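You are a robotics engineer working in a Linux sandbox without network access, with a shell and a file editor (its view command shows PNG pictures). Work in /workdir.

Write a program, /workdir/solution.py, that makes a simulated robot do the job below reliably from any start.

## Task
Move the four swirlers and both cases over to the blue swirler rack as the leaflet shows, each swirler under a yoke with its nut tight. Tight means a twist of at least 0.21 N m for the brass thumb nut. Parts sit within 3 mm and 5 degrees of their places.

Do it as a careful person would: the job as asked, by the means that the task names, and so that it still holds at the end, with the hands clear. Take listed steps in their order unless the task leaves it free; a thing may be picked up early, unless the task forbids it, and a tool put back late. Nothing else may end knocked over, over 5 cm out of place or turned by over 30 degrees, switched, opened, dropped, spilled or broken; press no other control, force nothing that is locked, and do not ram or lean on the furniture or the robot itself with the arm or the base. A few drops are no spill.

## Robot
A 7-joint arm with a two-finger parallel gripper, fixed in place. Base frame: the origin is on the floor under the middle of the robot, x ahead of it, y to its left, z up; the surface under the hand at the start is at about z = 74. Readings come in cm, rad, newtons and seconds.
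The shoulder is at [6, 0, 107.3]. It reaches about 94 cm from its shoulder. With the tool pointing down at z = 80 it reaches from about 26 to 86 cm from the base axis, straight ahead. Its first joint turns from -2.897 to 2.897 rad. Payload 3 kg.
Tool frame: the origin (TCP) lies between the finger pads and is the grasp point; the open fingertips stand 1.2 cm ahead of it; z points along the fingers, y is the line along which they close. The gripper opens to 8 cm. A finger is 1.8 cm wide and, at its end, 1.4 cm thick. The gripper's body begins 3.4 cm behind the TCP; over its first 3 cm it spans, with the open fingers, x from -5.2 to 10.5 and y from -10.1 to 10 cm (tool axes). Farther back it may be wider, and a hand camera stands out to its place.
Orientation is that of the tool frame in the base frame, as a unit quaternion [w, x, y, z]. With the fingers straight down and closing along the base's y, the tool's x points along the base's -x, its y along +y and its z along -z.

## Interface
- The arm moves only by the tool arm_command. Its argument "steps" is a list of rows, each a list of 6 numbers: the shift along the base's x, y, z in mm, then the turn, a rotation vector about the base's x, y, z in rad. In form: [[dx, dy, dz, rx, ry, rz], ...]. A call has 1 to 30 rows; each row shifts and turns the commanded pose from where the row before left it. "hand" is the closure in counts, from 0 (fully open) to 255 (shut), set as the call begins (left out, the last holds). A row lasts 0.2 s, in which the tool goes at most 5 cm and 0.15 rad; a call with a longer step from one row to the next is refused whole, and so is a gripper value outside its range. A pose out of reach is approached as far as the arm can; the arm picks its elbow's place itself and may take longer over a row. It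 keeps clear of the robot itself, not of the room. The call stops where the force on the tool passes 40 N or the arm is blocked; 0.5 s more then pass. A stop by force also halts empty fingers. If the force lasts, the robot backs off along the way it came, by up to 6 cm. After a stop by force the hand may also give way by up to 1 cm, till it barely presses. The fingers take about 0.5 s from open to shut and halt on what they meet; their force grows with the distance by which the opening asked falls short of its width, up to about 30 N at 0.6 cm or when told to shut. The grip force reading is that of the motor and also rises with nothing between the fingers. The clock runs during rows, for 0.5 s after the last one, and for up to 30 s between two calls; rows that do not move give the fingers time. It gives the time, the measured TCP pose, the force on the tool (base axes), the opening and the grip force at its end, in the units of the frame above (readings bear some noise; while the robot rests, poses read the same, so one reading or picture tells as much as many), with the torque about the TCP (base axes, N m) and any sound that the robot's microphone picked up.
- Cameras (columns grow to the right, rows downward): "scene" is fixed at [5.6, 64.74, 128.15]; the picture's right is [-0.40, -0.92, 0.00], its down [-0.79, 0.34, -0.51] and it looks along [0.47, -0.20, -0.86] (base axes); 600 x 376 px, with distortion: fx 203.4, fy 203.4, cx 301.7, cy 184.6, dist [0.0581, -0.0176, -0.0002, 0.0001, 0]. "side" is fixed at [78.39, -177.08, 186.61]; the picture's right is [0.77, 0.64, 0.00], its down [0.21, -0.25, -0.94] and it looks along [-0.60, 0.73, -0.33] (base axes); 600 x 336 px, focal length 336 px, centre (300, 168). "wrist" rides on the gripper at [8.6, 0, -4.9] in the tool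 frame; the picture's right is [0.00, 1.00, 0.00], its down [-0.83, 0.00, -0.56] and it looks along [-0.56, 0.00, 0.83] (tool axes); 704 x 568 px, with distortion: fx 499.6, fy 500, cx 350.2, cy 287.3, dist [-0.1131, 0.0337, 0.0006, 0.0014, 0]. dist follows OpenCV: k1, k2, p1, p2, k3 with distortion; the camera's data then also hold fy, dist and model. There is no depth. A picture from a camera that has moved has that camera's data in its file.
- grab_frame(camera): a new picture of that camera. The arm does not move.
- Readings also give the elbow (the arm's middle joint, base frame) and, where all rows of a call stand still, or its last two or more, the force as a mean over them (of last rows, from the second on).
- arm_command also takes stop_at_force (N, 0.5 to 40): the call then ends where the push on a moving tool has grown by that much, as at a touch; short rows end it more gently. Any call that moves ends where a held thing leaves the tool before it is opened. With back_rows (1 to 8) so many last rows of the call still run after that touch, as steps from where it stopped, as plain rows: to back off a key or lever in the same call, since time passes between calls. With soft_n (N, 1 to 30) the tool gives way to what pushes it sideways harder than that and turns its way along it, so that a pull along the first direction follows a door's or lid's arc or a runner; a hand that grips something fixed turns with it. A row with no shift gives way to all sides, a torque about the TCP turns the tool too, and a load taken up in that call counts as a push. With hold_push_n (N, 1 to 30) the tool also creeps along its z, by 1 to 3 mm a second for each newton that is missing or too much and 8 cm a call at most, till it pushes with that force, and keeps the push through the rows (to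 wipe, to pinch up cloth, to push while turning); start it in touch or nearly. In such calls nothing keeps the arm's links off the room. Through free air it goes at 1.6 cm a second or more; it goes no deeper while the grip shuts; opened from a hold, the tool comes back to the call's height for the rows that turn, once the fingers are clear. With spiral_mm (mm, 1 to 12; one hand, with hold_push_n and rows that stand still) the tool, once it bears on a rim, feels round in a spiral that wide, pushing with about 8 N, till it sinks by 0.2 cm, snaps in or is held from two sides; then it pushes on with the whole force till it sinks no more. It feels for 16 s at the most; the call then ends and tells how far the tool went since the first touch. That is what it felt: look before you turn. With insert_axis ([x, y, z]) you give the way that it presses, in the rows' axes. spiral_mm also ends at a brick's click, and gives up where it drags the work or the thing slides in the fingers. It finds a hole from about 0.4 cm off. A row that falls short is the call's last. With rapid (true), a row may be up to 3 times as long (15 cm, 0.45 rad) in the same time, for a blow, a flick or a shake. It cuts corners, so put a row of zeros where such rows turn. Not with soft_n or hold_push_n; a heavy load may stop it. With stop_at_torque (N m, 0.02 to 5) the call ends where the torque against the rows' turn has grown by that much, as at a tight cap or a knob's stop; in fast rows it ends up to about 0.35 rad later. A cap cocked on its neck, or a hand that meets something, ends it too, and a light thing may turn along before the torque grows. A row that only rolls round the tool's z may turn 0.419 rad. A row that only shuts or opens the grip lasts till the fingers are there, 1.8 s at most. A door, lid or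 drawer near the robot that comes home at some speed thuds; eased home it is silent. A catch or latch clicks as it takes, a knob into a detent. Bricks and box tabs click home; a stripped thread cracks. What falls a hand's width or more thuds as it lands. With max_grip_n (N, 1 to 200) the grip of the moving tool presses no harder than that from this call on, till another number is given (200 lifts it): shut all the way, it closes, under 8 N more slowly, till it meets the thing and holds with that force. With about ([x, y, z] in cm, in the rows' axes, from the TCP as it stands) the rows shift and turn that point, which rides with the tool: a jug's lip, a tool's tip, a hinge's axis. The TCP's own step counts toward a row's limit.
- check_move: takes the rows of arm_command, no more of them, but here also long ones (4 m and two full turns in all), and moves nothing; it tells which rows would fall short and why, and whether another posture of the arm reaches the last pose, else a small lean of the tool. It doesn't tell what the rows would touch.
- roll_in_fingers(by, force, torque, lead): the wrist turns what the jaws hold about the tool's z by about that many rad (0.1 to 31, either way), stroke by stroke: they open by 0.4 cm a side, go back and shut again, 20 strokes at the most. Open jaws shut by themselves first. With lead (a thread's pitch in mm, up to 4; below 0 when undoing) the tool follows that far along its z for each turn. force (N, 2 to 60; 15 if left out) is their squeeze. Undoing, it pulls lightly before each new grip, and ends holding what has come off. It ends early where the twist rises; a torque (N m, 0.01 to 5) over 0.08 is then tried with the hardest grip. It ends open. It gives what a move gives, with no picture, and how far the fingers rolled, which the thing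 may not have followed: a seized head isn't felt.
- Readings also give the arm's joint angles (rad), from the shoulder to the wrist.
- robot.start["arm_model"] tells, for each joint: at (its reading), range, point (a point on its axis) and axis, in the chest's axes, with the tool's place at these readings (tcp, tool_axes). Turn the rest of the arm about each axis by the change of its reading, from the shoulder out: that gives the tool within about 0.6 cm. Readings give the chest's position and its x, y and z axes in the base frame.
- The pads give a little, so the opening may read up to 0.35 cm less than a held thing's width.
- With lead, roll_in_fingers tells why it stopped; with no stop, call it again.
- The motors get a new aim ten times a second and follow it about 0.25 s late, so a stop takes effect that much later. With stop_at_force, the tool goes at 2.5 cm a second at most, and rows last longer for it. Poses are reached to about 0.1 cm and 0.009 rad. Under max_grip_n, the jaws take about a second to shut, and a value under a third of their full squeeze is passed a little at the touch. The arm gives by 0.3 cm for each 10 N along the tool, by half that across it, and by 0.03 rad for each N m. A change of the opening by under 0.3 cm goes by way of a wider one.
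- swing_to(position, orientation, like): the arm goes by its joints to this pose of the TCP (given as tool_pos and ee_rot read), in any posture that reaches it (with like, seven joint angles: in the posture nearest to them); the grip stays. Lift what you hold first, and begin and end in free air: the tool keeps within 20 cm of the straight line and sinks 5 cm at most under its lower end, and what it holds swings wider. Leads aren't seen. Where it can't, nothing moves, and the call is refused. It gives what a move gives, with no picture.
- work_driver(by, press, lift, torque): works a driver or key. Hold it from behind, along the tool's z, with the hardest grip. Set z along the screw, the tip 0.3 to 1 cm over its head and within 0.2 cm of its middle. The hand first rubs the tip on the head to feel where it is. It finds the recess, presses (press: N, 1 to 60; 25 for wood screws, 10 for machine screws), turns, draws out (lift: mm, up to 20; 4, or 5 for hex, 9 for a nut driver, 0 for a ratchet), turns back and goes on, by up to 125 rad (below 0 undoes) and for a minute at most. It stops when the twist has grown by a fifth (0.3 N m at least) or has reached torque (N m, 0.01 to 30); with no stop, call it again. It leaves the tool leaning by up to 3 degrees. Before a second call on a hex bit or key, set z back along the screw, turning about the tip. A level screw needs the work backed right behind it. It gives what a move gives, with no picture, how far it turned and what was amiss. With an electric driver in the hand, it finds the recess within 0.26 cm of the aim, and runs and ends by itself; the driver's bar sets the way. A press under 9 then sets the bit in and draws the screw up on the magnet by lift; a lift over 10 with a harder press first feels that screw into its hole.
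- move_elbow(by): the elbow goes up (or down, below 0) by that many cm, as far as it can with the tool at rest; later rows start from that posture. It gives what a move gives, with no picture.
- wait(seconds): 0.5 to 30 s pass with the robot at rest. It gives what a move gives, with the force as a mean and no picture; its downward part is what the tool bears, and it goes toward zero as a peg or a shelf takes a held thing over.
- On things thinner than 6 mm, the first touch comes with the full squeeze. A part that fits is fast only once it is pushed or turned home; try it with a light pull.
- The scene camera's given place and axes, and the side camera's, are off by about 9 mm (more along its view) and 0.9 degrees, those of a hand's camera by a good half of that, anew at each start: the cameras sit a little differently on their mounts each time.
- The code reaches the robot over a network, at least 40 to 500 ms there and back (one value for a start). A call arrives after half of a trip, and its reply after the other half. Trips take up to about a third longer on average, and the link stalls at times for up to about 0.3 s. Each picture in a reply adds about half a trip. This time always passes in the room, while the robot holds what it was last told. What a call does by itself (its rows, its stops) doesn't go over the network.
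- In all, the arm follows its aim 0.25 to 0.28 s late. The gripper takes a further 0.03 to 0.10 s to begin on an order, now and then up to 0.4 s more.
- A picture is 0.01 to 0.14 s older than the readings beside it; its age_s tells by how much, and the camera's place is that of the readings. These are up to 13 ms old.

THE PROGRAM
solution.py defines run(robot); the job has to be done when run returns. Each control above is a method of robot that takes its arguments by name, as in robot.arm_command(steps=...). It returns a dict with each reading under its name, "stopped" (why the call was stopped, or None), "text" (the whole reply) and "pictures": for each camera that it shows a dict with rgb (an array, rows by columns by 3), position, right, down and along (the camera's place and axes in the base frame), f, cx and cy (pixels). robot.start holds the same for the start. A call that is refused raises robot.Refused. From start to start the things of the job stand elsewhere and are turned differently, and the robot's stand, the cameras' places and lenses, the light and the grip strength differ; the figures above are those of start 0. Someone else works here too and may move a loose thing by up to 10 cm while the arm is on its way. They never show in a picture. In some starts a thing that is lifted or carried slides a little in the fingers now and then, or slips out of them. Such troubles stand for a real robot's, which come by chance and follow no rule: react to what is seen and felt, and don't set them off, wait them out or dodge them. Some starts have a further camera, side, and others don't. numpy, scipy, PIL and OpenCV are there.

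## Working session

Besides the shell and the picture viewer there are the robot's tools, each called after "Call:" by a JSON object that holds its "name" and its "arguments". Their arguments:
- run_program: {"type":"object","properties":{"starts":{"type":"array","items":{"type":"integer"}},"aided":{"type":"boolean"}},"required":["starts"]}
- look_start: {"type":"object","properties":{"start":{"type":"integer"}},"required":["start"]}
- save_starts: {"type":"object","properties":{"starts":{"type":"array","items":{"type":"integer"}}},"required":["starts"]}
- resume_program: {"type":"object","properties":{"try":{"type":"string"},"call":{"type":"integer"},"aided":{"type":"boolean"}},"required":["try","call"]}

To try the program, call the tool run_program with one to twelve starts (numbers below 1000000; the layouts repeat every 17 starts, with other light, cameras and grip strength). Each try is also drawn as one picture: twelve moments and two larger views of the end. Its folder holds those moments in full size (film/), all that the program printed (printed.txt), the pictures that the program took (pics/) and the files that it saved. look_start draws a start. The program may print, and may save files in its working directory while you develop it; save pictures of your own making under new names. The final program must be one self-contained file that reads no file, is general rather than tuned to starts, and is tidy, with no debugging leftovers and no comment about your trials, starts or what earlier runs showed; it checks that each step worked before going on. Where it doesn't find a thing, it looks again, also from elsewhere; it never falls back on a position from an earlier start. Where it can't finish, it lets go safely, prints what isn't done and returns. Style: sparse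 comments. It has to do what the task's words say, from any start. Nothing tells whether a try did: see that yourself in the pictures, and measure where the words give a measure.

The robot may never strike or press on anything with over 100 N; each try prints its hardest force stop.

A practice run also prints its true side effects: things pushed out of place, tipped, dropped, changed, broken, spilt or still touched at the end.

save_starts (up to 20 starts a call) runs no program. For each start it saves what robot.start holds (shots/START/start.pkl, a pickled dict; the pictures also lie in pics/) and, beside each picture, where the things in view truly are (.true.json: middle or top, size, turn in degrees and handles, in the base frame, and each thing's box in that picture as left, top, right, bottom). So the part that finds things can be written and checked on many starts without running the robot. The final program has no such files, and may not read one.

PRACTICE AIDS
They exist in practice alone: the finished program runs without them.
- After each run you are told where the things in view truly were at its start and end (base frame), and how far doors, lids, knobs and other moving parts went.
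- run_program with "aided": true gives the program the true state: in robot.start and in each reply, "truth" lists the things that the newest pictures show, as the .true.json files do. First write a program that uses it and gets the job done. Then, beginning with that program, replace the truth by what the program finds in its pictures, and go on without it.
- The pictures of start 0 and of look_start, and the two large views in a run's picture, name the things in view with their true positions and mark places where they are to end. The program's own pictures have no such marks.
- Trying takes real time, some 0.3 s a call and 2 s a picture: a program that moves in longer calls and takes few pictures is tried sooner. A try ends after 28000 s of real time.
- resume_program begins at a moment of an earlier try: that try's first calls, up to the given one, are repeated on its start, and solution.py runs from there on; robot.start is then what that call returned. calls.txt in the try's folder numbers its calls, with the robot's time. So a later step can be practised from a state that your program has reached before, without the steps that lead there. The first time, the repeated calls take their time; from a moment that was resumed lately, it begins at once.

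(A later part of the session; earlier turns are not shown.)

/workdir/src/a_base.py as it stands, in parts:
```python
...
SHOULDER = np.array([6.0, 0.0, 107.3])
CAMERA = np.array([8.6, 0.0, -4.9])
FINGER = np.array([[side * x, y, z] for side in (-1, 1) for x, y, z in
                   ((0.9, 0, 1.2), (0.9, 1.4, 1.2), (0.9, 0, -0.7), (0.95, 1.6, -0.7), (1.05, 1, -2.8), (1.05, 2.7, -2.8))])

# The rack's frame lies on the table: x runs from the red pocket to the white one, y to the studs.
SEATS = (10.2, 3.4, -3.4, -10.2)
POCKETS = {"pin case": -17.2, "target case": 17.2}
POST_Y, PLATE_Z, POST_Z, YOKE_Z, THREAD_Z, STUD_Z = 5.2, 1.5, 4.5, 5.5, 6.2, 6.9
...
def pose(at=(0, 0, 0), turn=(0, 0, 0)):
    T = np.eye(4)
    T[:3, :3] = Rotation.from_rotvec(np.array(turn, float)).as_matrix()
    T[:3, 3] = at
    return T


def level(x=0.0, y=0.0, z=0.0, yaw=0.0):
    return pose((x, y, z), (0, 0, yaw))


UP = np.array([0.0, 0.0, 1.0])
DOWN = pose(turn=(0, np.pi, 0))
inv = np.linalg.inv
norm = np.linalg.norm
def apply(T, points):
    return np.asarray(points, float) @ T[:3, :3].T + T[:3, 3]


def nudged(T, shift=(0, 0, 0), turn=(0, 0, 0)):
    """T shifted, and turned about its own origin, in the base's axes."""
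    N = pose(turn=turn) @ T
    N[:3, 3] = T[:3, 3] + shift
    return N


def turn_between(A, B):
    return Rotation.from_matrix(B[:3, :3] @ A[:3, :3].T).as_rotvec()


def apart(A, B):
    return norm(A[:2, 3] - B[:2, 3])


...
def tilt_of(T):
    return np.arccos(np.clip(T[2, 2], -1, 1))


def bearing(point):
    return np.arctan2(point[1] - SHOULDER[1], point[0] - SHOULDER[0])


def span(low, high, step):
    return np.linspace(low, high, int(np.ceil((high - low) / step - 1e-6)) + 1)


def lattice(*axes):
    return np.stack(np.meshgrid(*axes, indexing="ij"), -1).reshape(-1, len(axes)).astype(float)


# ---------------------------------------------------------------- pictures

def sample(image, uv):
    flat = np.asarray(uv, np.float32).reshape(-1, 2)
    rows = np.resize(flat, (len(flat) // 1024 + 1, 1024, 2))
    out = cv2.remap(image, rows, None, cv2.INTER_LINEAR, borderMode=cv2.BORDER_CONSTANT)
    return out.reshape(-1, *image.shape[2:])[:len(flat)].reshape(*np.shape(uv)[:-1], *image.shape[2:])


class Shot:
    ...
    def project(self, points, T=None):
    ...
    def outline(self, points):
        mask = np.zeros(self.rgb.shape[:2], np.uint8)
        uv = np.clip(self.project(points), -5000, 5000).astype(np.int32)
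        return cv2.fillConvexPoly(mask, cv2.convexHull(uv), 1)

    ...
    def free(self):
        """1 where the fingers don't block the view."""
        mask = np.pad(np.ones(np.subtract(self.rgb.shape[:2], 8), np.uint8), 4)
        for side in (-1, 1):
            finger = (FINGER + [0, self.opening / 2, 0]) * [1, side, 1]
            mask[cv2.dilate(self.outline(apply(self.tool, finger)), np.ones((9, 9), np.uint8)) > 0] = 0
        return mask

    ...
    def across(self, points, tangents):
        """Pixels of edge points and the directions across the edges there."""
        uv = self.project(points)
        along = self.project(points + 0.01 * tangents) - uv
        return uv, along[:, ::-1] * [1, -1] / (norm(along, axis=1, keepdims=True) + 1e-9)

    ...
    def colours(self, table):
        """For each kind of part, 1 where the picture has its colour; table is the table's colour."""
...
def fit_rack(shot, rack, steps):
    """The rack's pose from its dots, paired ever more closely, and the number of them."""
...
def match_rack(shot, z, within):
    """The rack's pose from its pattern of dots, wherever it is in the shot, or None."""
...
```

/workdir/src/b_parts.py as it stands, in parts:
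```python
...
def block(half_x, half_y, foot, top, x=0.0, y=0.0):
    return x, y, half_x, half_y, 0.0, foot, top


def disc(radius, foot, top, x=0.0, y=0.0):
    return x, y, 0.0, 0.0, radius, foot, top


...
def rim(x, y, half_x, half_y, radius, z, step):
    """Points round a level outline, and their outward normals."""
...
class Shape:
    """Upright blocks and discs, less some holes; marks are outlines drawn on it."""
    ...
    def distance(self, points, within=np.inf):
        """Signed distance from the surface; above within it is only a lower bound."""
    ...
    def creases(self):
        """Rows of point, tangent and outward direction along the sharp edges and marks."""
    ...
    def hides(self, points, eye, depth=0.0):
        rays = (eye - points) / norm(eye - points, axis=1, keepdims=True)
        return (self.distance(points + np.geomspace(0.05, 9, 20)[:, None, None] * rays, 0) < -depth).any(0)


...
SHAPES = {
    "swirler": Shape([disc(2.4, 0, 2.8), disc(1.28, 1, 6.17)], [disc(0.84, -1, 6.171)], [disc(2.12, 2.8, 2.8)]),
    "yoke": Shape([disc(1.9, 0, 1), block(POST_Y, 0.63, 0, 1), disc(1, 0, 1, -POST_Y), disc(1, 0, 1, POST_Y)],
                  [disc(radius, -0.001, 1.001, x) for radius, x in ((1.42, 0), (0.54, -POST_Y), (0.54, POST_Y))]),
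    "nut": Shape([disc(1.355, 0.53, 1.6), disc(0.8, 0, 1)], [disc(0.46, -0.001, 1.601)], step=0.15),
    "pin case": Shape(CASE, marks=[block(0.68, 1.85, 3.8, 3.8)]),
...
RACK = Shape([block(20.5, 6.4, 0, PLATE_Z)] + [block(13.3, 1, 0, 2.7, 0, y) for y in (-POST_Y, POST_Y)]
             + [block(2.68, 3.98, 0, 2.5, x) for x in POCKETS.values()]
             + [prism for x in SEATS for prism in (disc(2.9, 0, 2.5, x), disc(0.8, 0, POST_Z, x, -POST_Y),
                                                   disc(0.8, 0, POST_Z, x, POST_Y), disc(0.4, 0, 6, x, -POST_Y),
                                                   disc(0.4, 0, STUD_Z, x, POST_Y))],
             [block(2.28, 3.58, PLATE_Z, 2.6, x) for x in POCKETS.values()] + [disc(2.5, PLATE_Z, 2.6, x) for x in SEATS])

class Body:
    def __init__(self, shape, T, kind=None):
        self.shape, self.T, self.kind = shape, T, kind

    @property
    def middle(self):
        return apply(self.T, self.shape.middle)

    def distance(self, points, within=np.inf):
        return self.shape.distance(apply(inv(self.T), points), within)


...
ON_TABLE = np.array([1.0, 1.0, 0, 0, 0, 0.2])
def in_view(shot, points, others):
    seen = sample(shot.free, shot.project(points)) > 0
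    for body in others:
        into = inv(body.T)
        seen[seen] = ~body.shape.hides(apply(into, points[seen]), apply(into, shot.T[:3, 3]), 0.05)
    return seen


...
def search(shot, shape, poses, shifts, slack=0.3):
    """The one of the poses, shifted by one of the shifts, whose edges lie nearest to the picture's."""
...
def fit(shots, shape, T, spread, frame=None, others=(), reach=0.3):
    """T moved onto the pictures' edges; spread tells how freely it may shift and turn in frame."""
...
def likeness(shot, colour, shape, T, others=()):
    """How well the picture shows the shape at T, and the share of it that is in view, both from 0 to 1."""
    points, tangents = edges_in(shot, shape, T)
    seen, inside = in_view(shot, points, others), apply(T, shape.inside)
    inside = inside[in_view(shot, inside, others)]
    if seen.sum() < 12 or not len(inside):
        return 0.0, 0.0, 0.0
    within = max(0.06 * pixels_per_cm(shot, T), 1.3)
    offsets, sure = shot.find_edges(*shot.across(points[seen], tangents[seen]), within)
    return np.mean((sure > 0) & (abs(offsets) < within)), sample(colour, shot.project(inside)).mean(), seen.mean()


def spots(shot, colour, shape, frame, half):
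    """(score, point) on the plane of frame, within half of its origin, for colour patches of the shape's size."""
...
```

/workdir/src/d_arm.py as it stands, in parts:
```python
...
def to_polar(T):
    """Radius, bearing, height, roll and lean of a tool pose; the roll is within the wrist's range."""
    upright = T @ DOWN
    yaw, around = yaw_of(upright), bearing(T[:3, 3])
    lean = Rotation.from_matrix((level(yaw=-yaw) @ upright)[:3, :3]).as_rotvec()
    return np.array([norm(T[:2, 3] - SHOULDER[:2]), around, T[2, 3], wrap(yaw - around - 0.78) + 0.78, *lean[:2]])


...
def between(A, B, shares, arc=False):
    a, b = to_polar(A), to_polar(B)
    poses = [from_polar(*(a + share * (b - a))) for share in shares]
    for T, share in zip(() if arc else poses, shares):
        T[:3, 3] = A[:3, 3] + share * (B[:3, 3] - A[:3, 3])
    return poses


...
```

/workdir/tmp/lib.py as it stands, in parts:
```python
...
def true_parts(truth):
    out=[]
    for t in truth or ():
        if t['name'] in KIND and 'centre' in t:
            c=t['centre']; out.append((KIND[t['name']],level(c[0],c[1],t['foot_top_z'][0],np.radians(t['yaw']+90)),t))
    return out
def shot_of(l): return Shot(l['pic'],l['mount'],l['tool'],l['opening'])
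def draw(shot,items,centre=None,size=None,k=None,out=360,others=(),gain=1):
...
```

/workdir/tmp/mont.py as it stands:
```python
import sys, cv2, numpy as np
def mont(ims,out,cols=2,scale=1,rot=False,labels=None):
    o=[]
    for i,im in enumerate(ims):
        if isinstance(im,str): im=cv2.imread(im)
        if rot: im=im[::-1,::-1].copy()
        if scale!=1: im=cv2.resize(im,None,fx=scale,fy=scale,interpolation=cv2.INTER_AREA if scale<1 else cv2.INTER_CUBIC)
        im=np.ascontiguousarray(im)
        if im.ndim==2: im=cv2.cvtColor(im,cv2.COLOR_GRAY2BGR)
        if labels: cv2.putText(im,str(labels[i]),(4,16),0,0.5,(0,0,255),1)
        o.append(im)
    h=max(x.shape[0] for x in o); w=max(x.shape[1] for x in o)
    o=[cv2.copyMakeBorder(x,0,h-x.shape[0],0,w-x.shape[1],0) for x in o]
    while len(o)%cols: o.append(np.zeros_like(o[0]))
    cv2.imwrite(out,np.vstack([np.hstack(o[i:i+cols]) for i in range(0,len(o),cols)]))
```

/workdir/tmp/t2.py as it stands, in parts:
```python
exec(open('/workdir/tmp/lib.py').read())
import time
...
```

View /workdir/tmp/a.png

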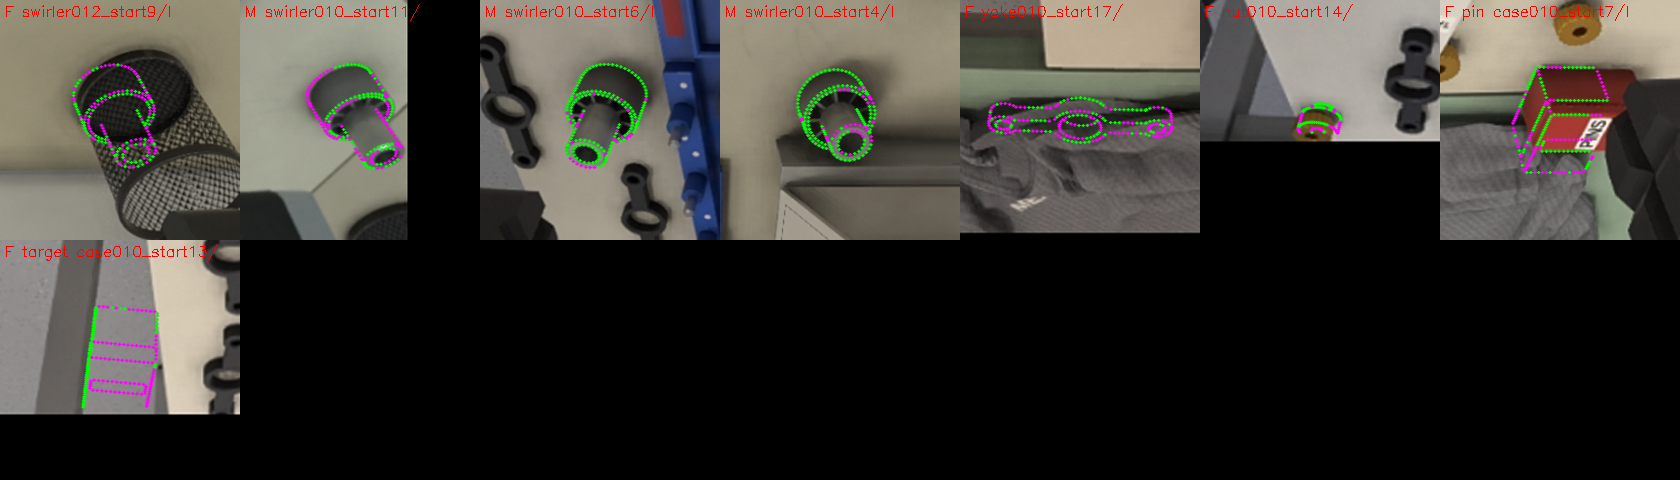

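```bash
cd /workdir && python3 - <<'E'
exec(open('/workdir/tmp/lib.py').read())
ims=[]
mk=lambda p:Shape([disc(p[0],0,p[1]),disc(p[2],p[3]-.4,p[3])],[disc(p[2]-.35,2,p[3]+.001)],step=.5)
D=[]
for st in (45,9,36,33,15):
    L=pickle.load(open(f'runs/012_start{st}/log.pkl','rb')); D.append((shot_of(L[7]),L[7]['rack']))
    if st==9: print([t['centre'] for l in L for t in l['truth'] if t['name']=='leaflet'])
s,r=D[0]; sh=lattice(*[span(-1.5,1.5,.15)]*2,[0])
res=sorted((search(s,mk(p),[r@level(-52.2,22.1)],sh)[0],p) for p in itertools.product((3.4,3.6,3.8,4.0),(.4,.8),(4.1,4.3,4.5,4.7),(9,9.5,10,10.5)))
print(res[:3]); p=res[0][1]
for s,r in D:
    c,T=search(s,mk(p),[r@level(-52.2,22.1)],sh); T=fit([s],mk(p),T,ON_TABLE); print(c,apply(inv(r),T[:3,3])); 
ims.append(draw(s,[(mk(p),T)]))
BOARD=Shape([block(21,14.85,-.2,0,0,14.85)],marks=[block(20,13.85,0,0,0,14.85)],step=.8)
for st in (45,9,15):
    L=pickle.load(open(f'runs/012_start{st}/log.pkl','rb')); r=L[0]['rack']; S=[shot_of(l) for l in L]
    T=r@pose((0,10.25,4.3),(np.radians(62),0,0))
    c,T=search(S[0],BOARD,[T],lattice(span(-3,3,.2),span(-1,1,.2),[0])@r[:3,:3].T)
    T=fit(S,BOARD,T,np.array([1,1,1,.03,.03,.03]),reach=.5); R=inv(r)@T
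    print(c,R[:3,3],np.degrees(turn_between(np.eye(4),R)))
    ims+=[draw(S[i],[(BOARD,T)],centre=apply(r,(u,13,6)),size=16) for i,u in ((11,21),)]
ims.append(draw(S[7],[(BOARD,T)],centre=apply(r,(-21,13,6)),size=16))
mont(ims,'tmp/a.png',cols=5)
E
```

```text
[[49.5, 63.8, 91.3], [49.5, 63.8, 91.3], [49.5, 63.8, 91.3], [49.5, 63.8, 91.3], [49.5, 63.8, 91.3], [49.5, 63.8, 91.3], [49.5, 63.8, 91.3], [49.5, 63.8, 91.3], [49.5, 63.8, 91.3], [49.5, 63.8, 91.3]]
[(np.float64(0.3757637781022678), (4.0, 0.4, 4.1, 9)), (np.float64(0.38468651511531626), (4.0, 0.8, 4.1, 9)), (np.float64(0.39030971514694357), (4.0, 0.8, 4.1, 9.5))]
0.3757637781022678 [-52.136  21.875   0.   ]
0.38508029175723646 [-52.635  22.608   0.   ]
0.3902143219747952 [-52.506  22.541   0.   ]
0.37409875791160874 [-52.497  22.577   0.   ]
0.3585306838703083 [-52.059  21.87    0.   ]
0.4992022668897656 [ 0.017 10.31   4.095] [62.113  0.141  0.05 ]
0.4668988744976465 [-0.225 10.836  4.076] [63.031 -0.118 -0.12 ]
0.49783072257375444 [ 1.363 10.282  4.259] [59.853  0.055  0.181]
```

View /workdir/tmp/a.png

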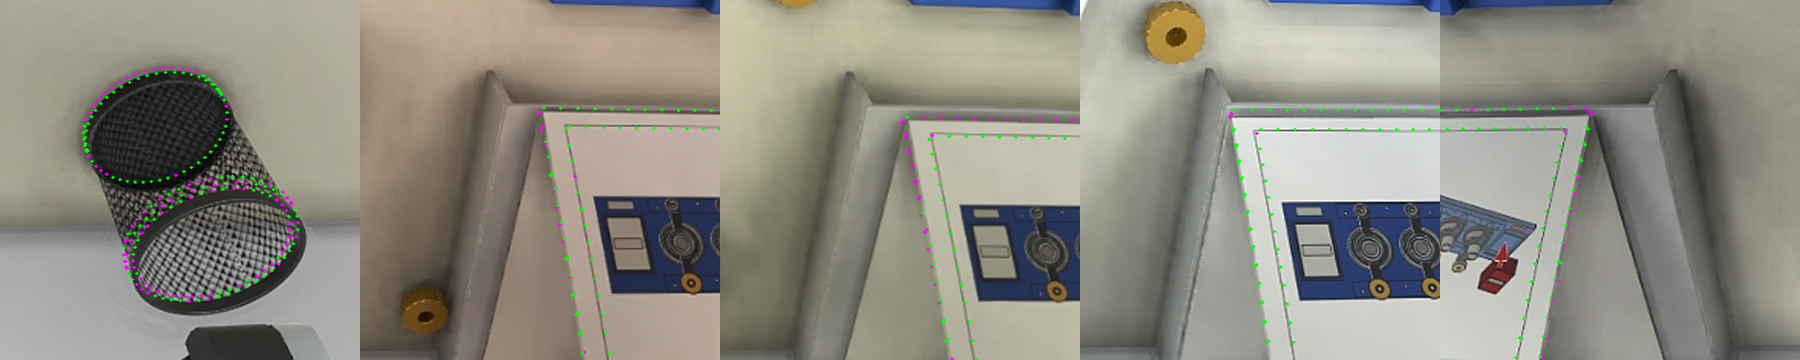

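```bash
cd /workdir && python3 - <<'E'
import re
s=open('src/a_base.py').read()
a=s.index('FINGER = np.array'); b=s.index('# The rack\'s frame')
s=s[:a]+'\n'+s[b:]
s=s.replace('''# ---------------------------------------------------------------- pictures
''','''def unit(vectors):
    return vectors / (norm(vectors, axis=-1, keepdims=True) + 1e-9)


def square(half, step):
    return lattice(span(-half, half, step), span(-half, half, step), [0])


def finger(opening, side):
    """Points of one finger in the tool's frame."""
    x, share, z = lattice(span(-0.9, 0.9, 0.6), (0, 0.5, 1), span(-3.4, 1.2, 0.5)).T
    inner, outer = (np.interp(z, (-2.8, -0.7, 1.2), ys) for ys in ((1, 0, 0), (2.7, 1.55, 1.4)))
    return np.c_[x, side * (opening / 2 + inner + share * (outer - inner)), z]


# ---------------------------------------------------------------- pictures
''')
s=s.replace('''            finger = (FINGER + [0, self.opening / 2, 0]) * [1, side, 1]
            mask[cv2.dilate(self.outline(apply(self.tool, finger)), np.ones((9, 9), np.uint8)) > 0] = 0
''','''            covered = self.outline(apply(self.tool, finger(self.opening, side)))
            mask[cv2.dilate(covered, np.ones((9, 9), np.uint8)) > 0] = 0
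''')
s=s.replace("along[:, ::-1] * [1, -1] / (norm(along, axis=1, keepdims=True) + 1e-9)","unit(along[:, ::-1] * [1, -1])")
open('src/a_base.py','w').write(s)
s=open('src/b_parts.py').read()
s=s.replace('''        rays = (eye - points) / norm(eye - points, axis=1, keepdims=True)
        return (self.distance(points + np.geomspace(0.05, 9, 20)[:, None, None] * rays, 0) < -depth).any(0)
''','''        way = points + np.geomspace(0.05, 12, 22)[:, None, None] * unit(eye - points)
        return (self.distance(way, 0) < -depth).any(0)
''')
s=s.replace('''        return 0.0, 0.0, 0.0
''','''        return 0.0, 0.0
''').replace('''    return np.mean((sure > 0) & (abs(offsets) < within)), sample(colour, shot.project(inside)).mean(), seen.mean()
''','''    coloured = min(sample(colour, shot.project(inside)).mean() / 0.6, 1)
    return np.mean((sure > 0) & (abs(offsets) < within)) * coloured, seen.mean()
''')
s=s.replace('''class Body:
    def __init__(self, shape, T, kind=None):
        self.shape, self.T, self.kind = shape, T, kind
''','''# The riser under the leaflet and the wall behind it, in the rack's frame.
BACKDROP = Shape([block(22.3, 10, 0, 4.15, 0, 20.2), block(100, 5, 0, 100, 0, 34.8)])
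LEAFLET = Shape([block(21, 14.85, -0.2, 0, 0, 14.85)], marks=[block(20, 13.85, 0, 0, 0, 14.85)], step=0.8)
LEAFLET_ROOM = Shape([block(21.1, 15, -1.2, 0.1, 0, 14.85)])
POT_FOOT, POT = Shape([disc(4, 0, 1)]), Shape([disc(5, 0, 10.5)])
PEDESTAL = Shape([disc(12.5, 0, 125, SHOULDER[0])])

COUNTS = {"swirler": 4, "yoke": 4, "nut": 4, "pin case": 1, "target case": 1}
ROUND = ("swirler", "nut")
QUARTER = np.pi / 2
FALLS = {"swirler": [(0, QUARTER, 0), (0, 1.89, 0)], "yoke": [], "nut": [(0, QUARTER, 0), (0, np.pi, 0)],
         **dict.fromkeys(POCKETS, [(QUARTER, 0, 0), (0, QUARTER, 0), (0, np.pi, 0)])}


def resting(shape, turn):
    """The pose of a shape that lies, so turned, with its middle over the origin."""
    T = pose(turn=turn)
    return nudged(T, [*-apply(T, shape.middle)[:2], -apply(T, shape.creases[:, 0])[:, 2].min()])


class Body:
    def __init__(self, shape, T, kind=None, score=0.0):
        self.shape, self.T, self.kind, self.score = shape, T, kind, score
        self.placed = False

    @property
    def points(self):
        return apply(self.T, self.shape.creases[:, 0])
''').replace('''SEATS])


# The riser''','''SEATS])
# The riser''')
open('src/b_parts.py','w').write(s)
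E
git mv 2>/dev/null; mv src/d_arm.py src/c_arm.py
cat > src/d_scene.py <<'E'


# ---------------------------------------------------------------- the scene

FIELD = (58, 28)
SURE = 0.55


class Scene:
    """What is known of the table: the rack, the parts and what stands in the way."""

    def __init__(self, rack, shots):
        self.rack, self.frame = Body(RACK, rack), rack @ level(0, 2)
        self.parts, self.pots = [], []
        front = apply(rack, lattice(span(-25, 25, 1), span(-14, -8, 1), [0]))
        self.table = np.median(np.concatenate([sample(shot.rgb, shot.project(front))[in_view(shot, front, ())]
                                               for shot in shots]), axis=0)
        self.cells = apply(self.frame, lattice(*(span(-half, half, 1) for half in FIELD), [0]))
        self.bare = np.zeros(len(self.cells), bool)
        shifts = lattice(span(-4, 4, 0.2), span(-1, 1, 0.2), [0]) @ rack[:3, :3].T
        leaflet = search(shots[0], LEAFLET, [rack @ pose((0, 10.3, 4.1), (1.082, 0, 0))], shifts)[1]
        self.leaflet = Body(LEAFLET_ROOM, fit(shots, LEAFLET, leaflet, 0.3 * ON_TABLE, reach=0.5))
        self.fixed = [self.rack, self.leaflet, Body(BACKDROP, rack), Body(PEDESTAL, np.eye(4))]

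    @property
    def z(self):
        return self.frame[2, 3]

    def bodies(self, but=None):
        return [body for body in self.fixed + self.pots + self.parts if body is not but]

    def screens(self, part):
        """The bodies that may hide some of the part."""
        return self.fixed[:3] + [p for p in self.parts if p is not part and p.score and apart(p.T, part.T) < 14]

    def loose(self, kind):
        return [part for part in self.parts if part.kind == kind and part.score and not part.placed]

    def move_rack(self, T):
        for part in self.parts:
            if part.placed:
                part.T = T @ inv(self.rack.T) @ part.T
        self.rack.T = T

    def note(self, shot):
        """Takes in the rack's place and the bare table from a new picture."""
        shot.tints = shot.colours(self.table)
        self.bare |= sample(shot.tints["table"] * shot.free, shot.project(self.cells)) > 0.9
        rack, count = fit_rack(shot, self.rack.T, (0.6, 0.3, 0.12))
        if count >= 4:
            self.move_rack(rack)
        elif (rack := match_rack(shot, self.z, 0.2)) is not None:
            self.move_rack(rack)
        shot.shows_rack = count >= 3 or rack is not None

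    def rate(self, shot, part, T):
        return likeness(shot, shot.tints[part.kind], part.shape, T, self.screens(part))

    def track(self, shot, part):
        """Follows a part that lies near its last place; its score falls to 0 if it isn't there."""
        yaws = [0] if part.kind in ROUND and tilt_of(part.T) < 0.1 else span(-0.15, 0.15, 0.05)
        guess = search(shot, part.shape, [nudged(part.T, turn=yaw * UP) for yaw in yaws], square(1, 0.2))[1]
        fits = [fit([shot], part.shape, T, ON_TABLE, others=self.screens(part)) for T in (part.T, guess)]
        score, T = max(((self.rate(shot, part, T)[0], T) for T in fits), key=lambda rated: rated[0])
        part.T, part.score = (T, score) if score > 0.8 * SURE else (part.T, 0.0)

    def discover(self, shot, kind, fallen=False):
        """Adds the parts of a kind that the picture shows; the best of them take the place of lost ones."""
        shape = SHAPES[kind]
        board = apply(self.leaflet.T, lattice(span(-21, 21, 7), span(0, 30, 6), [0]))
        colour = shot.tints[kind] * shot.free * (1 - shot.outline(board))
        for _, spot in spots(shot, colour, shape, self.frame, FIELD):
            for turn in [(0, 0, 0)] + FALLS[kind] * fallen:
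                upright = not abs(np.sin(norm(turn))) > 0.1
                yaws = [0] if upright and kind in ROUND else np.arange(0, np.pi * (2 - upright), np.pi / 30)
                rest, shifts = resting(shape, turn), square(1.25, 0.25) if shape.high[2] < 2 else square(2.7, 0.3)
                cost, T = search(shot, shape, [level(*spot, yaw) @ rest for yaw in yaws], shifts)
                if cost < 0.7:
                    T = fit([shot], shape, T, ON_TABLE)
                    score, seen = likeness(shot, shot.tints[kind], shape, T, self.fixed[:3])
                    self.admit(Body(shape, T, kind, score * min(seen + 0.1, 1)))

    def admit(self, new):
        same = [part for part in self.parts if part.kind == new.kind]
        rivals = [part for part in self.parts if part.score and part.distance(apply(new.T, new.shape.inside), 0).min() < -0.2]
        if not rivals and len(same) == COUNTS[new.kind]:
            rivals = [min(same, key=lambda part: (part.placed, part.score, apart(part.T, new.T)))]
        if new.score > SURE and all(new.score > part.score and not part.placed for part in rivals):
            self.parts = [part for part in self.parts if part not in rivals] + [new]

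    def discover_pots(self, shot):
        for score, spot in spots(shot, shot.tints["yoke"] * shot.free, POT_FOOT, self.frame, FIELD):
            ring = sample(shot.tints["table"], shot.project(spot + rim(0, 0, 0, 0, 6.5, 0, 1)[0]))
            if score > 0.5 and ring.mean() > 0.35 and all(body.distance(spot[None] + UP) > 3 for body in self.bodies()):
                self.pots.append(Body(POT, pose(spot)))

    def clearings(self, part):
        """Places on the bare table with room round them, the roomiest and handiest first."""
        bare = np.float32(self.bare).reshape(2 * FIELD[0] + 1, -1)
        cells = self.cells[cv2.blur(bare, (11, 11), borderType=cv2.BORDER_CONSTANT).ravel() > 0.85]
        room = np.min([body.distance(cells + 0.5 * UP, 12) for body in self.bodies(part)], axis=0)
        worth = (np.minimum(room, 9) - 0.2 * abs(norm(cells[:, :2] - SHOULDER[:2], axis=1) - 55)
                 - 0.05 * norm(cells - part.middle, axis=1))
        found = []
        for cell in cells[np.argsort(-worth)]:
            if len(found) < 6 and all(norm(cell - other) > 5 for other in found):
                found.append(cell)
        return found
E
cat > src/e_plan.py <<'E'


# ---------------------------------------------------------------- planning

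def shell(xs, ys, zs, step):
    points = lattice(*(span(*ends, step) for ends in (xs, ys, zs)))
    return points[((points == points.min(0)) | (points == points.max(0))).any(1)]


HAND = np.r_[lattice(span(-2, 2, 0.6), span(-10.1, 10.1, 0.6), [-3.4]),
             shell((-2.2, 2.2), (-10.3, 10.3), (-12.6, -4.2), 1.3),
             shell((-5.3, -3), (-1.3, 1.3), (-8.4, -4.1), 0.9),
             shell((2, 9), (-1, 1), (-10.5, -7), 1.2),
             shell((4, 9), (-3, 3), (-15, -11), 2),
             apply(pose(CAMERA, (0, -0.594, 0)), shell((-1.3, 1.3), (-1.7, 1.7), (-4.6, 0.2), 0.7))]
PAD = 0.3
LEANS = span(-0.9, 0.9, 0.1)


def wrist(tools):
    """The wrist's centre, and the centres of balls of 6 cm radius that cover the arm's last links."""
    at, along = tools[:, :3, 3], tools[:, :3, 2]
    top = at - 20.7 * along
    axis = unit(np.cross(along, SHOULDER - top))
    centre = top + 8.8 * np.cross(axis, along)
    return centre, np.stack([at - 13 * along, top + 2 * along, top - 4 * along,
                             centre, centre + 7 * axis, centre - 7 * axis], 1)


def spare_reach(tools):
    stretch = norm(wrist(np.array(tools))[0] - SHOULDER, axis=1)
    return np.minimum(71.2 - stretch, stretch - 23)


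def gaps(points, bodies):
    flat = points.reshape(-1, 3)
    middle, radius = flat.mean(0), norm(flat - flat.mean(0), axis=1).max()
    near = [body for body in bodies if body.distance(middle[None], 0) < radius + 3]
    return np.min([body.distance(points, 3).min(1) for body in near] + [np.full(len(points), 3.0)], axis=0)


def room(scene, tools, opening, held=None, but=None):
    """For each tool pose, the gap round the fingers and the points that they hold, and that round the hand."""
    tools, bodies = np.array(tools), scene.bodies(but)
    tips = np.concatenate([finger(opening, -1), finger(opening, 1)] + ([] if held is None else [held]))
    tips, hand = (points @ tools[:, :3, :3].transpose(0, 2, 1) + tools[:, None, :3, 3] for points in (tips, HAND))
    balls = wrist(tools)[1]
    links = np.min([body.distance(balls, 9).min(1) for body in scene.fixed[1:3] + scene.pots], axis=0) - 6
    return gaps(tips, bodies), np.min([gaps(hand, bodies), hand[..., 2].min(1) - scene.z, links], axis=0)


def strain(scene, tool, opening, rise, but=None):
    """How awkward it is to come down by rise to this pose; inf where it can't be done."""
    tools = [nudged(tool, z * UP) for z in span(0, rise, 2)]
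    reach, roll = spare_reach(tools).min(), to_polar(tool)[3]
    if reach < 0 or not -1.9 < roll < 3.5:
        return np.inf
    tips, hand = np.min(room(scene, tools, opening, but=but), axis=1)
    if tips < 0.15 or hand < 0.35:
        return np.inf
    return 0.1 * abs(roll) + 1.2 * max(1.2 - hand, 0) + 2 * max(0.35 - tips, 0) + 0.3 * max(1.5 - reach, 0)


def holds(part):
    """Where a part may be held: cost, the point between the pads, the hand's yaw and the width there."""
    if part.kind in ROUND:
        height, width = (4.9, 2.6) if part.kind == "swirler" else (1.1, 2.8)
        return [(0, (0, 0, height), yaw, width) for yaw in np.arange(24) * np.pi / 12]
    if part.kind == "yoke":
        ways = [(0.4 * abs(yaw), (0, 0, 1.1), yaw, 3.8) for yaw in (0, -0.3, 0.3, -0.55, 0.55)]
        ways += [(cost, (side * x, 0, 1.1), 0, width)
                 for cost, x, width in ((0.5, 3.05, 1.26), (0.9, POST_Y, 2)) for side in (-1, 1)]
    else:
        height = 3.3 if tilt_of(part.T) < 0.8 else 1.9
        ways = [(0.25 * abs(x), (x, 0, height), 0, 4.4) for x in (0, -1.5, 1.5)] + [(0.8, (0, 0, height), QUARTER, 7)]
    return [(cost, point, yaw + flip, width) for cost, point, yaw, width in ways for flip in (0, np.pi)]


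class Grip:
    """A way to take a part: the tool's pose on it, and the part's pose in the closed fingers."""

    def __init__(self, part, cost, tool, squared, width):
        self.cost, self.width, self.opening = cost, width, min(width + 1.3, 8)
        self.tool, self.held = inv(part.T) @ tool, inv(squared) @ part.T


def grips(part):
    found, foot = [], part.points[:, 2].min()
    for cost, point, yaw, width in holds(part):
        closing = (part.T @ level(yaw=yaw))[:3, 1]
        if abs(closing[2]) > 0.25 + 0.35 * (tilt_of(part.T) < 0.8):
            continue
        frame = level(*apply(part.T, point), np.arctan2(-closing[0], closing[1])) @ pose(turn=(np.arcsin(closing[2]), 0, 0))
        tips = np.r_[finger(width + 1.3, -1), finger(width + 1.3, 1)]
        for lean in LEANS:
            hand = pose(turn=(0, lean, 0)) @ DOWN @ level(z=-PAD)
            for side in (0, -0.07, 0.07, -0.14, 0.14):
                tool = frame @ pose(turn=(side, 0, 0)) @ hand
                lift = max(foot + 0.2 - apply(tool, tips)[:, 2].min(), 0)
                if lift < (0.45 if part.kind == "yoke" else 0.75):
                    found.append(Grip(part, cost + 1.5 * abs(lean) + 5 * abs(side),
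                                      nudged(tool, lift * UP), nudged(frame @ hand, lift * UP), width))
    return sorted(found, key=lambda grip: grip.cost)


def path(A, B):
    length = norm(B[:3, 3] - A[:3, 3]) + 12 * norm((to_polar(B) - to_polar(A))[3:])
    return length, between(A, B, span(0, 1, 1.5 / max(length, 1.5)))


def passable(scene, A, B, opening, held=None, but=None):
    """Whether the straight way is clear; it may be as tight at its ends as they are themselves."""
    length, tools = path(A, B)
    if spare_reach(tools).min() < -0.1:
        return False
    gap = np.min(room(scene, tools, opening, held, but), axis=0)
    gone = np.linspace(0, length, len(tools))
    return (gap > np.minimum(np.minimum(gap[0] + 0.08 * gone, gap[-1] + 0.08 * gone[::-1]), 1.3) - 0.2).all()


def route(scene, A, B, *load):
    """The poses to pass on a short clear way from A to B, or None."""
    if passable(scene, A, B, *load):
        return [B]

    def exits(T):
        x, y, _ = apply(inv(scene.frame), T[:3, 3])
        shifts = lattice((0, 5 * np.sign(x)), {0, -4, min(-6 - y, 0)}, (0, 3, 7, 13, 20)) @ scene.frame[:3, :3].T
        return [via for via in (nudged(T, shift) for shift in shifts) if passable(scene, T, via, *load)]

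    def length(vias):
        return norm(np.diff([T[:3, 3] for T in (A, *vias, B)], axis=0), axis=1).sum()

    for first, second in sorted(itertools.product(exits(A), exits(B)), key=length):
        if passable(scene, first, second, *load):
            return [T for T, before in ((first, A), (second, first), (B, second)) if not np.allclose(T, before)]
    return None


def lookout(scene, part, above, opening):
    """A pose over the pose above, from which the hand camera has the part in view, or None."""
    def worth(T):
        x, y, z = apply(inv(T), part.middle) - CAMERA
        centred = abs(np.arctan2(-x, z) - 0.55) + abs(np.arctan2(y, z))
        return min(np.min(room(scene, [T], opening)), 2) - 2 * max(centred - 0.2, 0) - 0.08 * apart(T, above)

    rise = max(scene.z + 9.5 - above[2, 3], 4)
    shifts = lattice((0, -3, 3, -6, 6), (0, -3, -6), [rise]) @ scene.frame[:3, :3].T
    views = sorted((nudged(above, shift) for shift in shifts), key=worth, reverse=True)
    return next((T for T in views if passable(scene, above, T, opening)), None)


def best_end(scene, part, held, width, ends, rise):
    """(strain, pose) for the easiest of the poses in which the part might be left."""
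    best = (np.inf, None)
    for roll, end in sorted(((abs(to_polar(T @ inv(held))[3]), T) for T in ends), key=lambda pair: pair[0]):
        tool = end @ inv(held)
        tips = apply(tool, np.r_[finger(width + 0.8, -1), finger(width + 0.8, 1)])
        if 0.1 * roll < best[0] and tool[2, 2] < -0.55 and tips[:, 2].min() > scene.z + 0.05:
            best = min(best, (strain(scene, tool, width + 0.8, rise, part), end), key=lambda pair: pair[0])
    return best


def turns_of(kind, T):
    count = 16 if kind in ROUND else 2
    return [T @ level(yaw=2 * np.pi * i / count) for i in range(count)]


def stopovers(scene, part, held, places):
    """Poses on the bare table from which the part is easier to take than it is now."""
    turns = FALLS[part.kind][:-1] if tilt_of(part.T) > 2.4 else [(0, 0, 0)]
    for place in places:
        ahead = level(*place, bearing(place))
        if tilt_of(part.T) > 2.4:
            yield [ahead @ level(yaw=yaw) @ resting(part.shape, np.multiply(turn, side))
                   for turn in turns for side in (-1, 1) for yaw in np.arange(8) * np.pi / 4]
        else:
            yield [T for yaw in (0, -0.4, 0.4) for T in turns_of(part.kind, ahead @ level(yaw=yaw))]


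def clear_above(part, tool):
    """How far the tool must rise for its fingertips to be over the part."""
    return part.points[:, 2].max() + 2.1 - tool[2, 3]


def plans(scene, part, goal, rise):
    """(cost, grip, end) for the best ways to bring the part to its goal, or else to a stopover."""
    found, detours, places = [], [], scene.clearings(part)
    for grip in grips(part):
        if len(found) >= 3 and grip.cost > min(plan[0] for plan in found):
            break
        tool = part.T @ grip.tool
        cost = grip.cost + strain(scene, tool, grip.opening, clear_above(part, tool))
        if cost < np.inf:
            more, end = best_end(scene, part, grip.held, grip.width, turns_of(part.kind, goal), rise)
            if more < np.inf:
                found.append((cost + more, grip, end))
            else:
                detours.append((cost + 3, grip))
    for cost, grip in sorted(detours, key=lambda pair: pair[0]):
        for ends in stopovers(scene, part, grip.held, places) if len(found) < 5 else ():
            more, end = best_end(scene, part, grip.held, grip.width, ends, 4)
            if more < np.inf:
                found.append((cost + more, grip, end))
                break
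    return sorted(found, key=lambda plan: plan[0])
E
cat >> tmp/lib.py <<'E'
def layout_logs():
    out={}
    for f in sorted(glob.glob('/workdir/runs/01[02]_*/log.pkl')): out[int(f.split('start')[1].split('/')[0])%17]=f
    return dict(sorted(out.items()))
def true_scene(f):
    L=pickle.load(open(f,'rb')); S=[shot_of(l) for l in L]; sc=Scene(L[0]['rack'],S[:7])
    for s in S: sc.note(s)
    for k,T,_ in true_parts([t for l in L for t in l['truth']]):
        if all(apart(T,p.T)>1 for p in sc.parts): T[2,3]=sc.z; sc.parts.append(Body(SHAPES[k],T,k,1))
    for s in S[7:]: sc.discover_pots(s)
    return sc
E
cat > tmp/t3.py <<'E'
exec(open('/workdir/tmp/lib.py').read())
import time
for lay,f in layout_logs().items():
    if str(lay) not in sys.argv[1:]: continue
    sc=true_scene(f); r=sc.rack.T; out=[]; t0=time.time()
    steps=[('swirler',level(x,0,1.5)) for x in SEATS]+[('yoke',level(x,0,4.5,QUARTER)) for x in SEATS]+[('nut',level(x,5.2,6.2)) for x in SEATS]+[(k,level(x,0,1.5,QUARTER)) for k,x in POCKETS.items()]
    for k,g in steps:
        if not sc.loose(k): out.append('NO '+k); continue
        p=min(sc.loose(k),key=lambda p:norm(p.middle-SHOULDER)); P=plans(sc,p,r@g,3); at=apply(inv(r),p.middle)[:2].round()
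        if not P: out.append(f'FAIL {k}{at}')
        else:
            c,grip,end=P[0]; tool=p.T@grip.tool; above=nudged(tool,clear_above(p,tool)*UP); lo=lookout(sc,p,above,grip.opening)
            if c>1.1 or lo is None: out.append(f"{k}{at} c{c:.1f} w{grip.width} {to_polar(tool)[3:].round(2)} gap{room(sc,[tool],grip.opening)[1][0]:.1f}"+(' STAGE' if apart(end,r@g)>1 else '')+(' NOLOOK' if lo is None else ''))
        p.T=r@g; p.placed=True
    print(lay,f'{time.time()-t0:.0f}s pots',[apply(inv(r),p.T[:3,3])[:2].round() for p in sc.pots],'; '.join(out))
E
export OMP_NUM_THREADS=1 OPENBLAS_NUM_THREADS=1; python3 tmp/t3.py 0 1 2 3 4 5 6 7 > tmp/o1 2>&1 & python3 tmp/t3.py 8 9 10 11 12 13 14 15 16 >tmp/o2 2>&1; wait; cat tmp/o1 tmp/o2
```

```text
0 8s pots [] FAIL nut[29. 26.]
1 7s pots [] yoke[  8. -11.] c1.3 w3.8 [-1.45  0.07 -0.  ] gap0.6; yoke[ -7. -12.] c1.3 w3.8 [ 1.  -0.   0.1] gap0.4
2 5s pots [] yoke[ -8. -10.] c1.5 w2 [-1.81 -0.   -0.3 ] gap1.2
3 8s pots [array([-52.,  22.])] nut[28. 23.] c1.6 w2.8 [-0.11  0.07 -0.2 ] gap0.4
4 9s pots [] swirler[-36.  21.] c1.4 w2.6 [ 0.07 -0.   -0.7 ] gap1.9; yoke[ -8. -12.] c1.3 w3.8 [ 1.03  0.   -0.  ] gap0.4; pin case[25. 15.] c3.9 w7 [-1.11  0.15  0.7 ] gap0.4
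5 9s pots [array([-52.,  23.])] yoke[ -3. -12.] c1.4 w3.8 [-1.57  0.   -0.1 ] gap0.4; nut[27. 21.] c1.4 w2.8 [-0.13  0.07 -0.1 ] gap0.7
6 6s pots [] yoke[  4. -11.] c2.3 w1.26 [-1.52  0.14 -0.1 ] gap0.5; target case[37. 19.] c1.3 w7 [ 0.32  0.   -0.2 ] gap2.8
7 5s pots [array([-53.,  22.])] FAIL nut[28. 18.]
8 8s pots [] swirler[-31.  16.] c1.7 w2.6 [-0.84  0.   -0.8 ] gap0.9; yoke[  4. -13.] c1.3 w3.8 [-1.46  0.   -0.1 ] gap0.4
9 6s pots [] yoke[  7. -14.] c1.2 w3.8 [1.46 0.   0.1 ] gap0.4
10 9s pots [array([-53.,  23.])] yoke[  4. -14.] c0.9 w3.8 [ 0.63  0.   -0.1 ] gap1.1 NOLOOK; FAIL nut[27. 24.]
11 10s pots [] yoke[  6. -13.] c1.3 w3.8 [ 1.22  0.   -0.1 ] gap0.4; FAIL nut[24. 25.]
12 8s pots [array([-53.,  23.])] swirler[-28.  22.] c2.7 w2.6 [ 1.92 -0.    0.9 ] gap0.6; yoke[ -7. -11.] c1.3 w3.8 [ 1.11 -0.07 -0.  ] gap0.6
13 10s pots [] swirler[-32.  16.] c1.2 w2.6 [-0.73 -0.   -0.7 ] gap1.7; nut[25. 13.] c2.1 w2.8 [-1.01  0.07  0.3 ] gap0.4
14 6s pots [] yoke[  7. -15.] c1.2 w3.8 [-0.93 -0.07 -0.  ] gap1.0; target case[26. 17.] c1.8 w7 [ 1.83  0.   -0.4 ] gap1.8
15 8s pots [array([-53.,  23.])] yoke[ 10. -13.] c0.6 w3.8 [ 1.01  0.   -0.  ] gap1.4 NOLOOK
16 6s pots [array([-53.,  23.])] 
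```

```bash
cd /workdir && cat > tmp/t4.py <<'E'
exec(open('/workdir/tmp/lib.py').read())
LL=layout_logs()
def why(sc,tool,opening):
    H=apply(tool,HAND); names={id(b):n for b,n in zip(sc.fixed,('rack','leaf','back','ped'))}
    d=[(b.distance(H,3).min(),names.get(id(b),b.kind),HAND[b.distance(H,3).argmin()].round(1)) for b in sc.bodies()]+[(H[:,2].min()-sc.z,'table',HAND[H[:,2].argmin()].round(1))]
    B=wrist(tool[None])[1][0]; L=np.min([b.distance(B,9) for b in sc.fixed[1:3]],0)-6
    m=min(d,key=lambda x:x[0])
    return f"{to_polar(tool)[3:].round(2)} reach{spare_reach([tool])[0]:.1f} tips{room(sc,[tool],opening)[0][0]:.2f} hand{m[0]:.2f} {m[1]}{m[2]} ball{L.argmin()}:{L.min():.1f}"
for lay,k,at in ((0,'nut',(29,26)),(7,'nut',(28,18)),(10,'nut',(27,24)),(4,'pin case',(25,15)),(12,'swirler',(-28,22)),(4,'yoke',(-8,-12))):
    sc=true_scene(LL[lay]); r=sc.rack.T
    p=min(sc.loose(k),key=lambda p:norm(apply(inv(r),p.middle)[:2]-at))
    sc.parts=[q for q in sc.parts if q is p or ('case' in q.kind)]
    R=[]
    for g in grips(p):
        t=p.T@g.tool; ts=[t,nudged(t,2.3*UP)]
        if not -1.9<to_polar(t)[3]<3.5: continue
        a,b=np.min(room(sc,ts,g.opening),axis=1); R.append((min(spare_reach(ts).min(),a*4,b),g))
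    R.sort(key=lambda x:-x[0]); print(lay,k,apply(inv(r),p.middle)[:2])
    for m,g in R[:3]: print('  ',round(m,2),why(sc,p.T@g.tool,g.opening))
for f in sorted(glob.glob('runs/012_*/log.pkl')):
    L=pickle.load(open(f,'rb')); sc=true_scene(f); sc.pots=[]; o=[]
    for l in L[7:]:
        s=shot_of(l); sc.note(s)
        o+=[(round(float(c),2),*apply(inv(sc.rack.T),p)[:2].round().tolist()) for c,p in spots(s,s.tints['yoke']*s.free,POT_FOOT,sc.frame,FIELD) if all(b.distance(p[None]+UP)>3 for b in sc.bodies())]
    print([x for x in o if abs(x[1]+52)<3][:2],sorted([x for x in o if abs(x[1]+52)>=3])[::-1][:2])
E
python3 tmp/t4.py
```

```text
0 nut [28.798 25.941]
   -0.27 [ 0.67  0.07 -0.6 ] reach6.2 tips0.64 hand-0.27 table[ 9.6 -1.7 -4. ] ball4:1.1
   -0.38 [ 0.15  0.07 -0.5 ] reach7.4 tips0.63 hand-0.38 target case[11.9 -1.7 -7.4] ball4:-0.3
   -0.44 [ 0.69 -0.   -0.5 ] reach6.0 tips0.70 hand-0.44 back[ 2.   9.5 -3.4] ball4:-0.1
7 nut [28.024 17.791]
   -0.44 [ 0.31  0.07 -0.6 ] reach0.3 tips0.64 hand-0.44 leaf[ 1.1 10.3 -6.6] ball0:2.9
   -0.44 [ 3.45 -0.07  0.6 ] reach0.3 tips0.64 hand-0.44 leaf[ -1.1 -10.3  -6.6] ball0:2.9
   -0.56 [ 3.19 -0.08  0.7 ] reach1.4 tips0.62 hand-0.56 leaf[-2.2 -7.7 -7.8] ball0:1.3
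10 nut [27.42  23.608]
   0.07 [-0.03  0.14 -0.3 ] reach11.0 tips0.54 hand0.07 back[10.3  1.7 -5.1] ball4:0.1
   -0.16 [ 0.25  0.07 -0.3 ] reach10.6 tips0.63 hand0.72 back[ 2.   5.3 -3.4] ball4:-0.2
   -0.25 [ 0.75  0.14 -0.4 ] reach8.9 tips0.54 hand0.09 leaf[ -2.2  10.3 -12.6] ball4:0.5
4 pin case [25.275 14.899]
   0.42 [ 2.   -0.14 -0.3 ] reach6.8 tips0.40 hand0.50 leaf[-5.3 -1.3 -4.1] ball0:2.7
   0.38 [-1.11  0.15  0.7 ] reach2.0 tips0.38 hand0.38 leaf[ 9.6  1.7 -4. ] ball4:4.4
   0.36 [ 1.96  0.07 -0.3 ] reach3.2 tips0.51 hand0.51 leaf[-5.3  0.4 -4.1] ball0:1.9
12 swirler [-27.912  22.259]
   0.59 [ 1.92 -0.    0.9 ] reach0.7 tips0.68 hand0.59 leaf[ 2.  10.1 -3.4] ball4:3.2
   0.41 [ 1.89 -0.08  0.9 ] reach1.4 tips0.58 hand0.44 leaf[ 2.  10.1 -3.4] ball4:3.6
   0.32 [-1.22 -0.   -0.8 ] reach0.7 tips0.67 hand0.36 leaf[ -2.  -10.1  -3.4] ball5:4.8
4 yoke [ -7.584 -11.503]
   2.18 [ 1.22 -0.07  0.3 ] reach19.3 tips0.58 hand2.18 rack[ 2.  -7.1 -3.4] ball0:17.7
   1.87 [ 1.88 -0.    0.6 ] reach15.7 tips0.65 hand1.87 rack[ -2.  -10.1  -3.4] ball0:20.4
   1.77 [ 1.23 -0.    0.3 ] reach20.5 tips0.65 hand1.77 rack[ -2.  -10.1  -3.4] ball0:16.8
[(0.97, -53.0, 23.0)] [(0.53, 48.0, -21.0), (0.46, 53.0, -5.0)]
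[(0.95, -53.0, 23.0), (0.26, -52.0, 21.0)] [(0.54, -22.0, -26.0), (0.49, 47.0, 4.0)]
[(0.96, -53.0, 23.0)] [(0.74, -13.0, -26.0), (0.58, 9.0, -26.0)]
[(0.91, -53.0, 23.0)] [(0.35, 48.0, -18.0), (0.35, 2.0, -21.0)]
[(0.84, -52.0, 23.0)] [(0.61, -23.0, -26.0), (0.57, 8.0, -26.0)]
[(0.88, -52.0, 22.0), (0.48, -52.0, 22.0)] [(0.41, -22.0, -26.0), (0.4, -13.0, -26.0)]
[(0.52, -53.0, 23.0)] [(0.52, -0.0, -26.0), (0.51, 47.0, 4.0)]
[(0.9, -53.0, 22.0)] [(0.52, 47.0, -21.0), (0.52, 46.0, 3.0)]
[] [(0.41, 53.0, -5.0), (0.38, 48.0, 3.0)]
[(0.92, -52.0, 23.0), (0.27, -52.0, 22.0)] [(0.71, -14.0, -26.0), (0.59, 5.0, -26.0)]
[(0.82, -52.0, 23.0)] [(0.53, 2.0, -26.0), (0.52, 22.0, -26.0)]
[(0.61, -52.0, 22.0), (0.31, -52.0, 20.0)] [(0.38, 47.0, -19.0), (0.36, 53.0, -5.0)]
```

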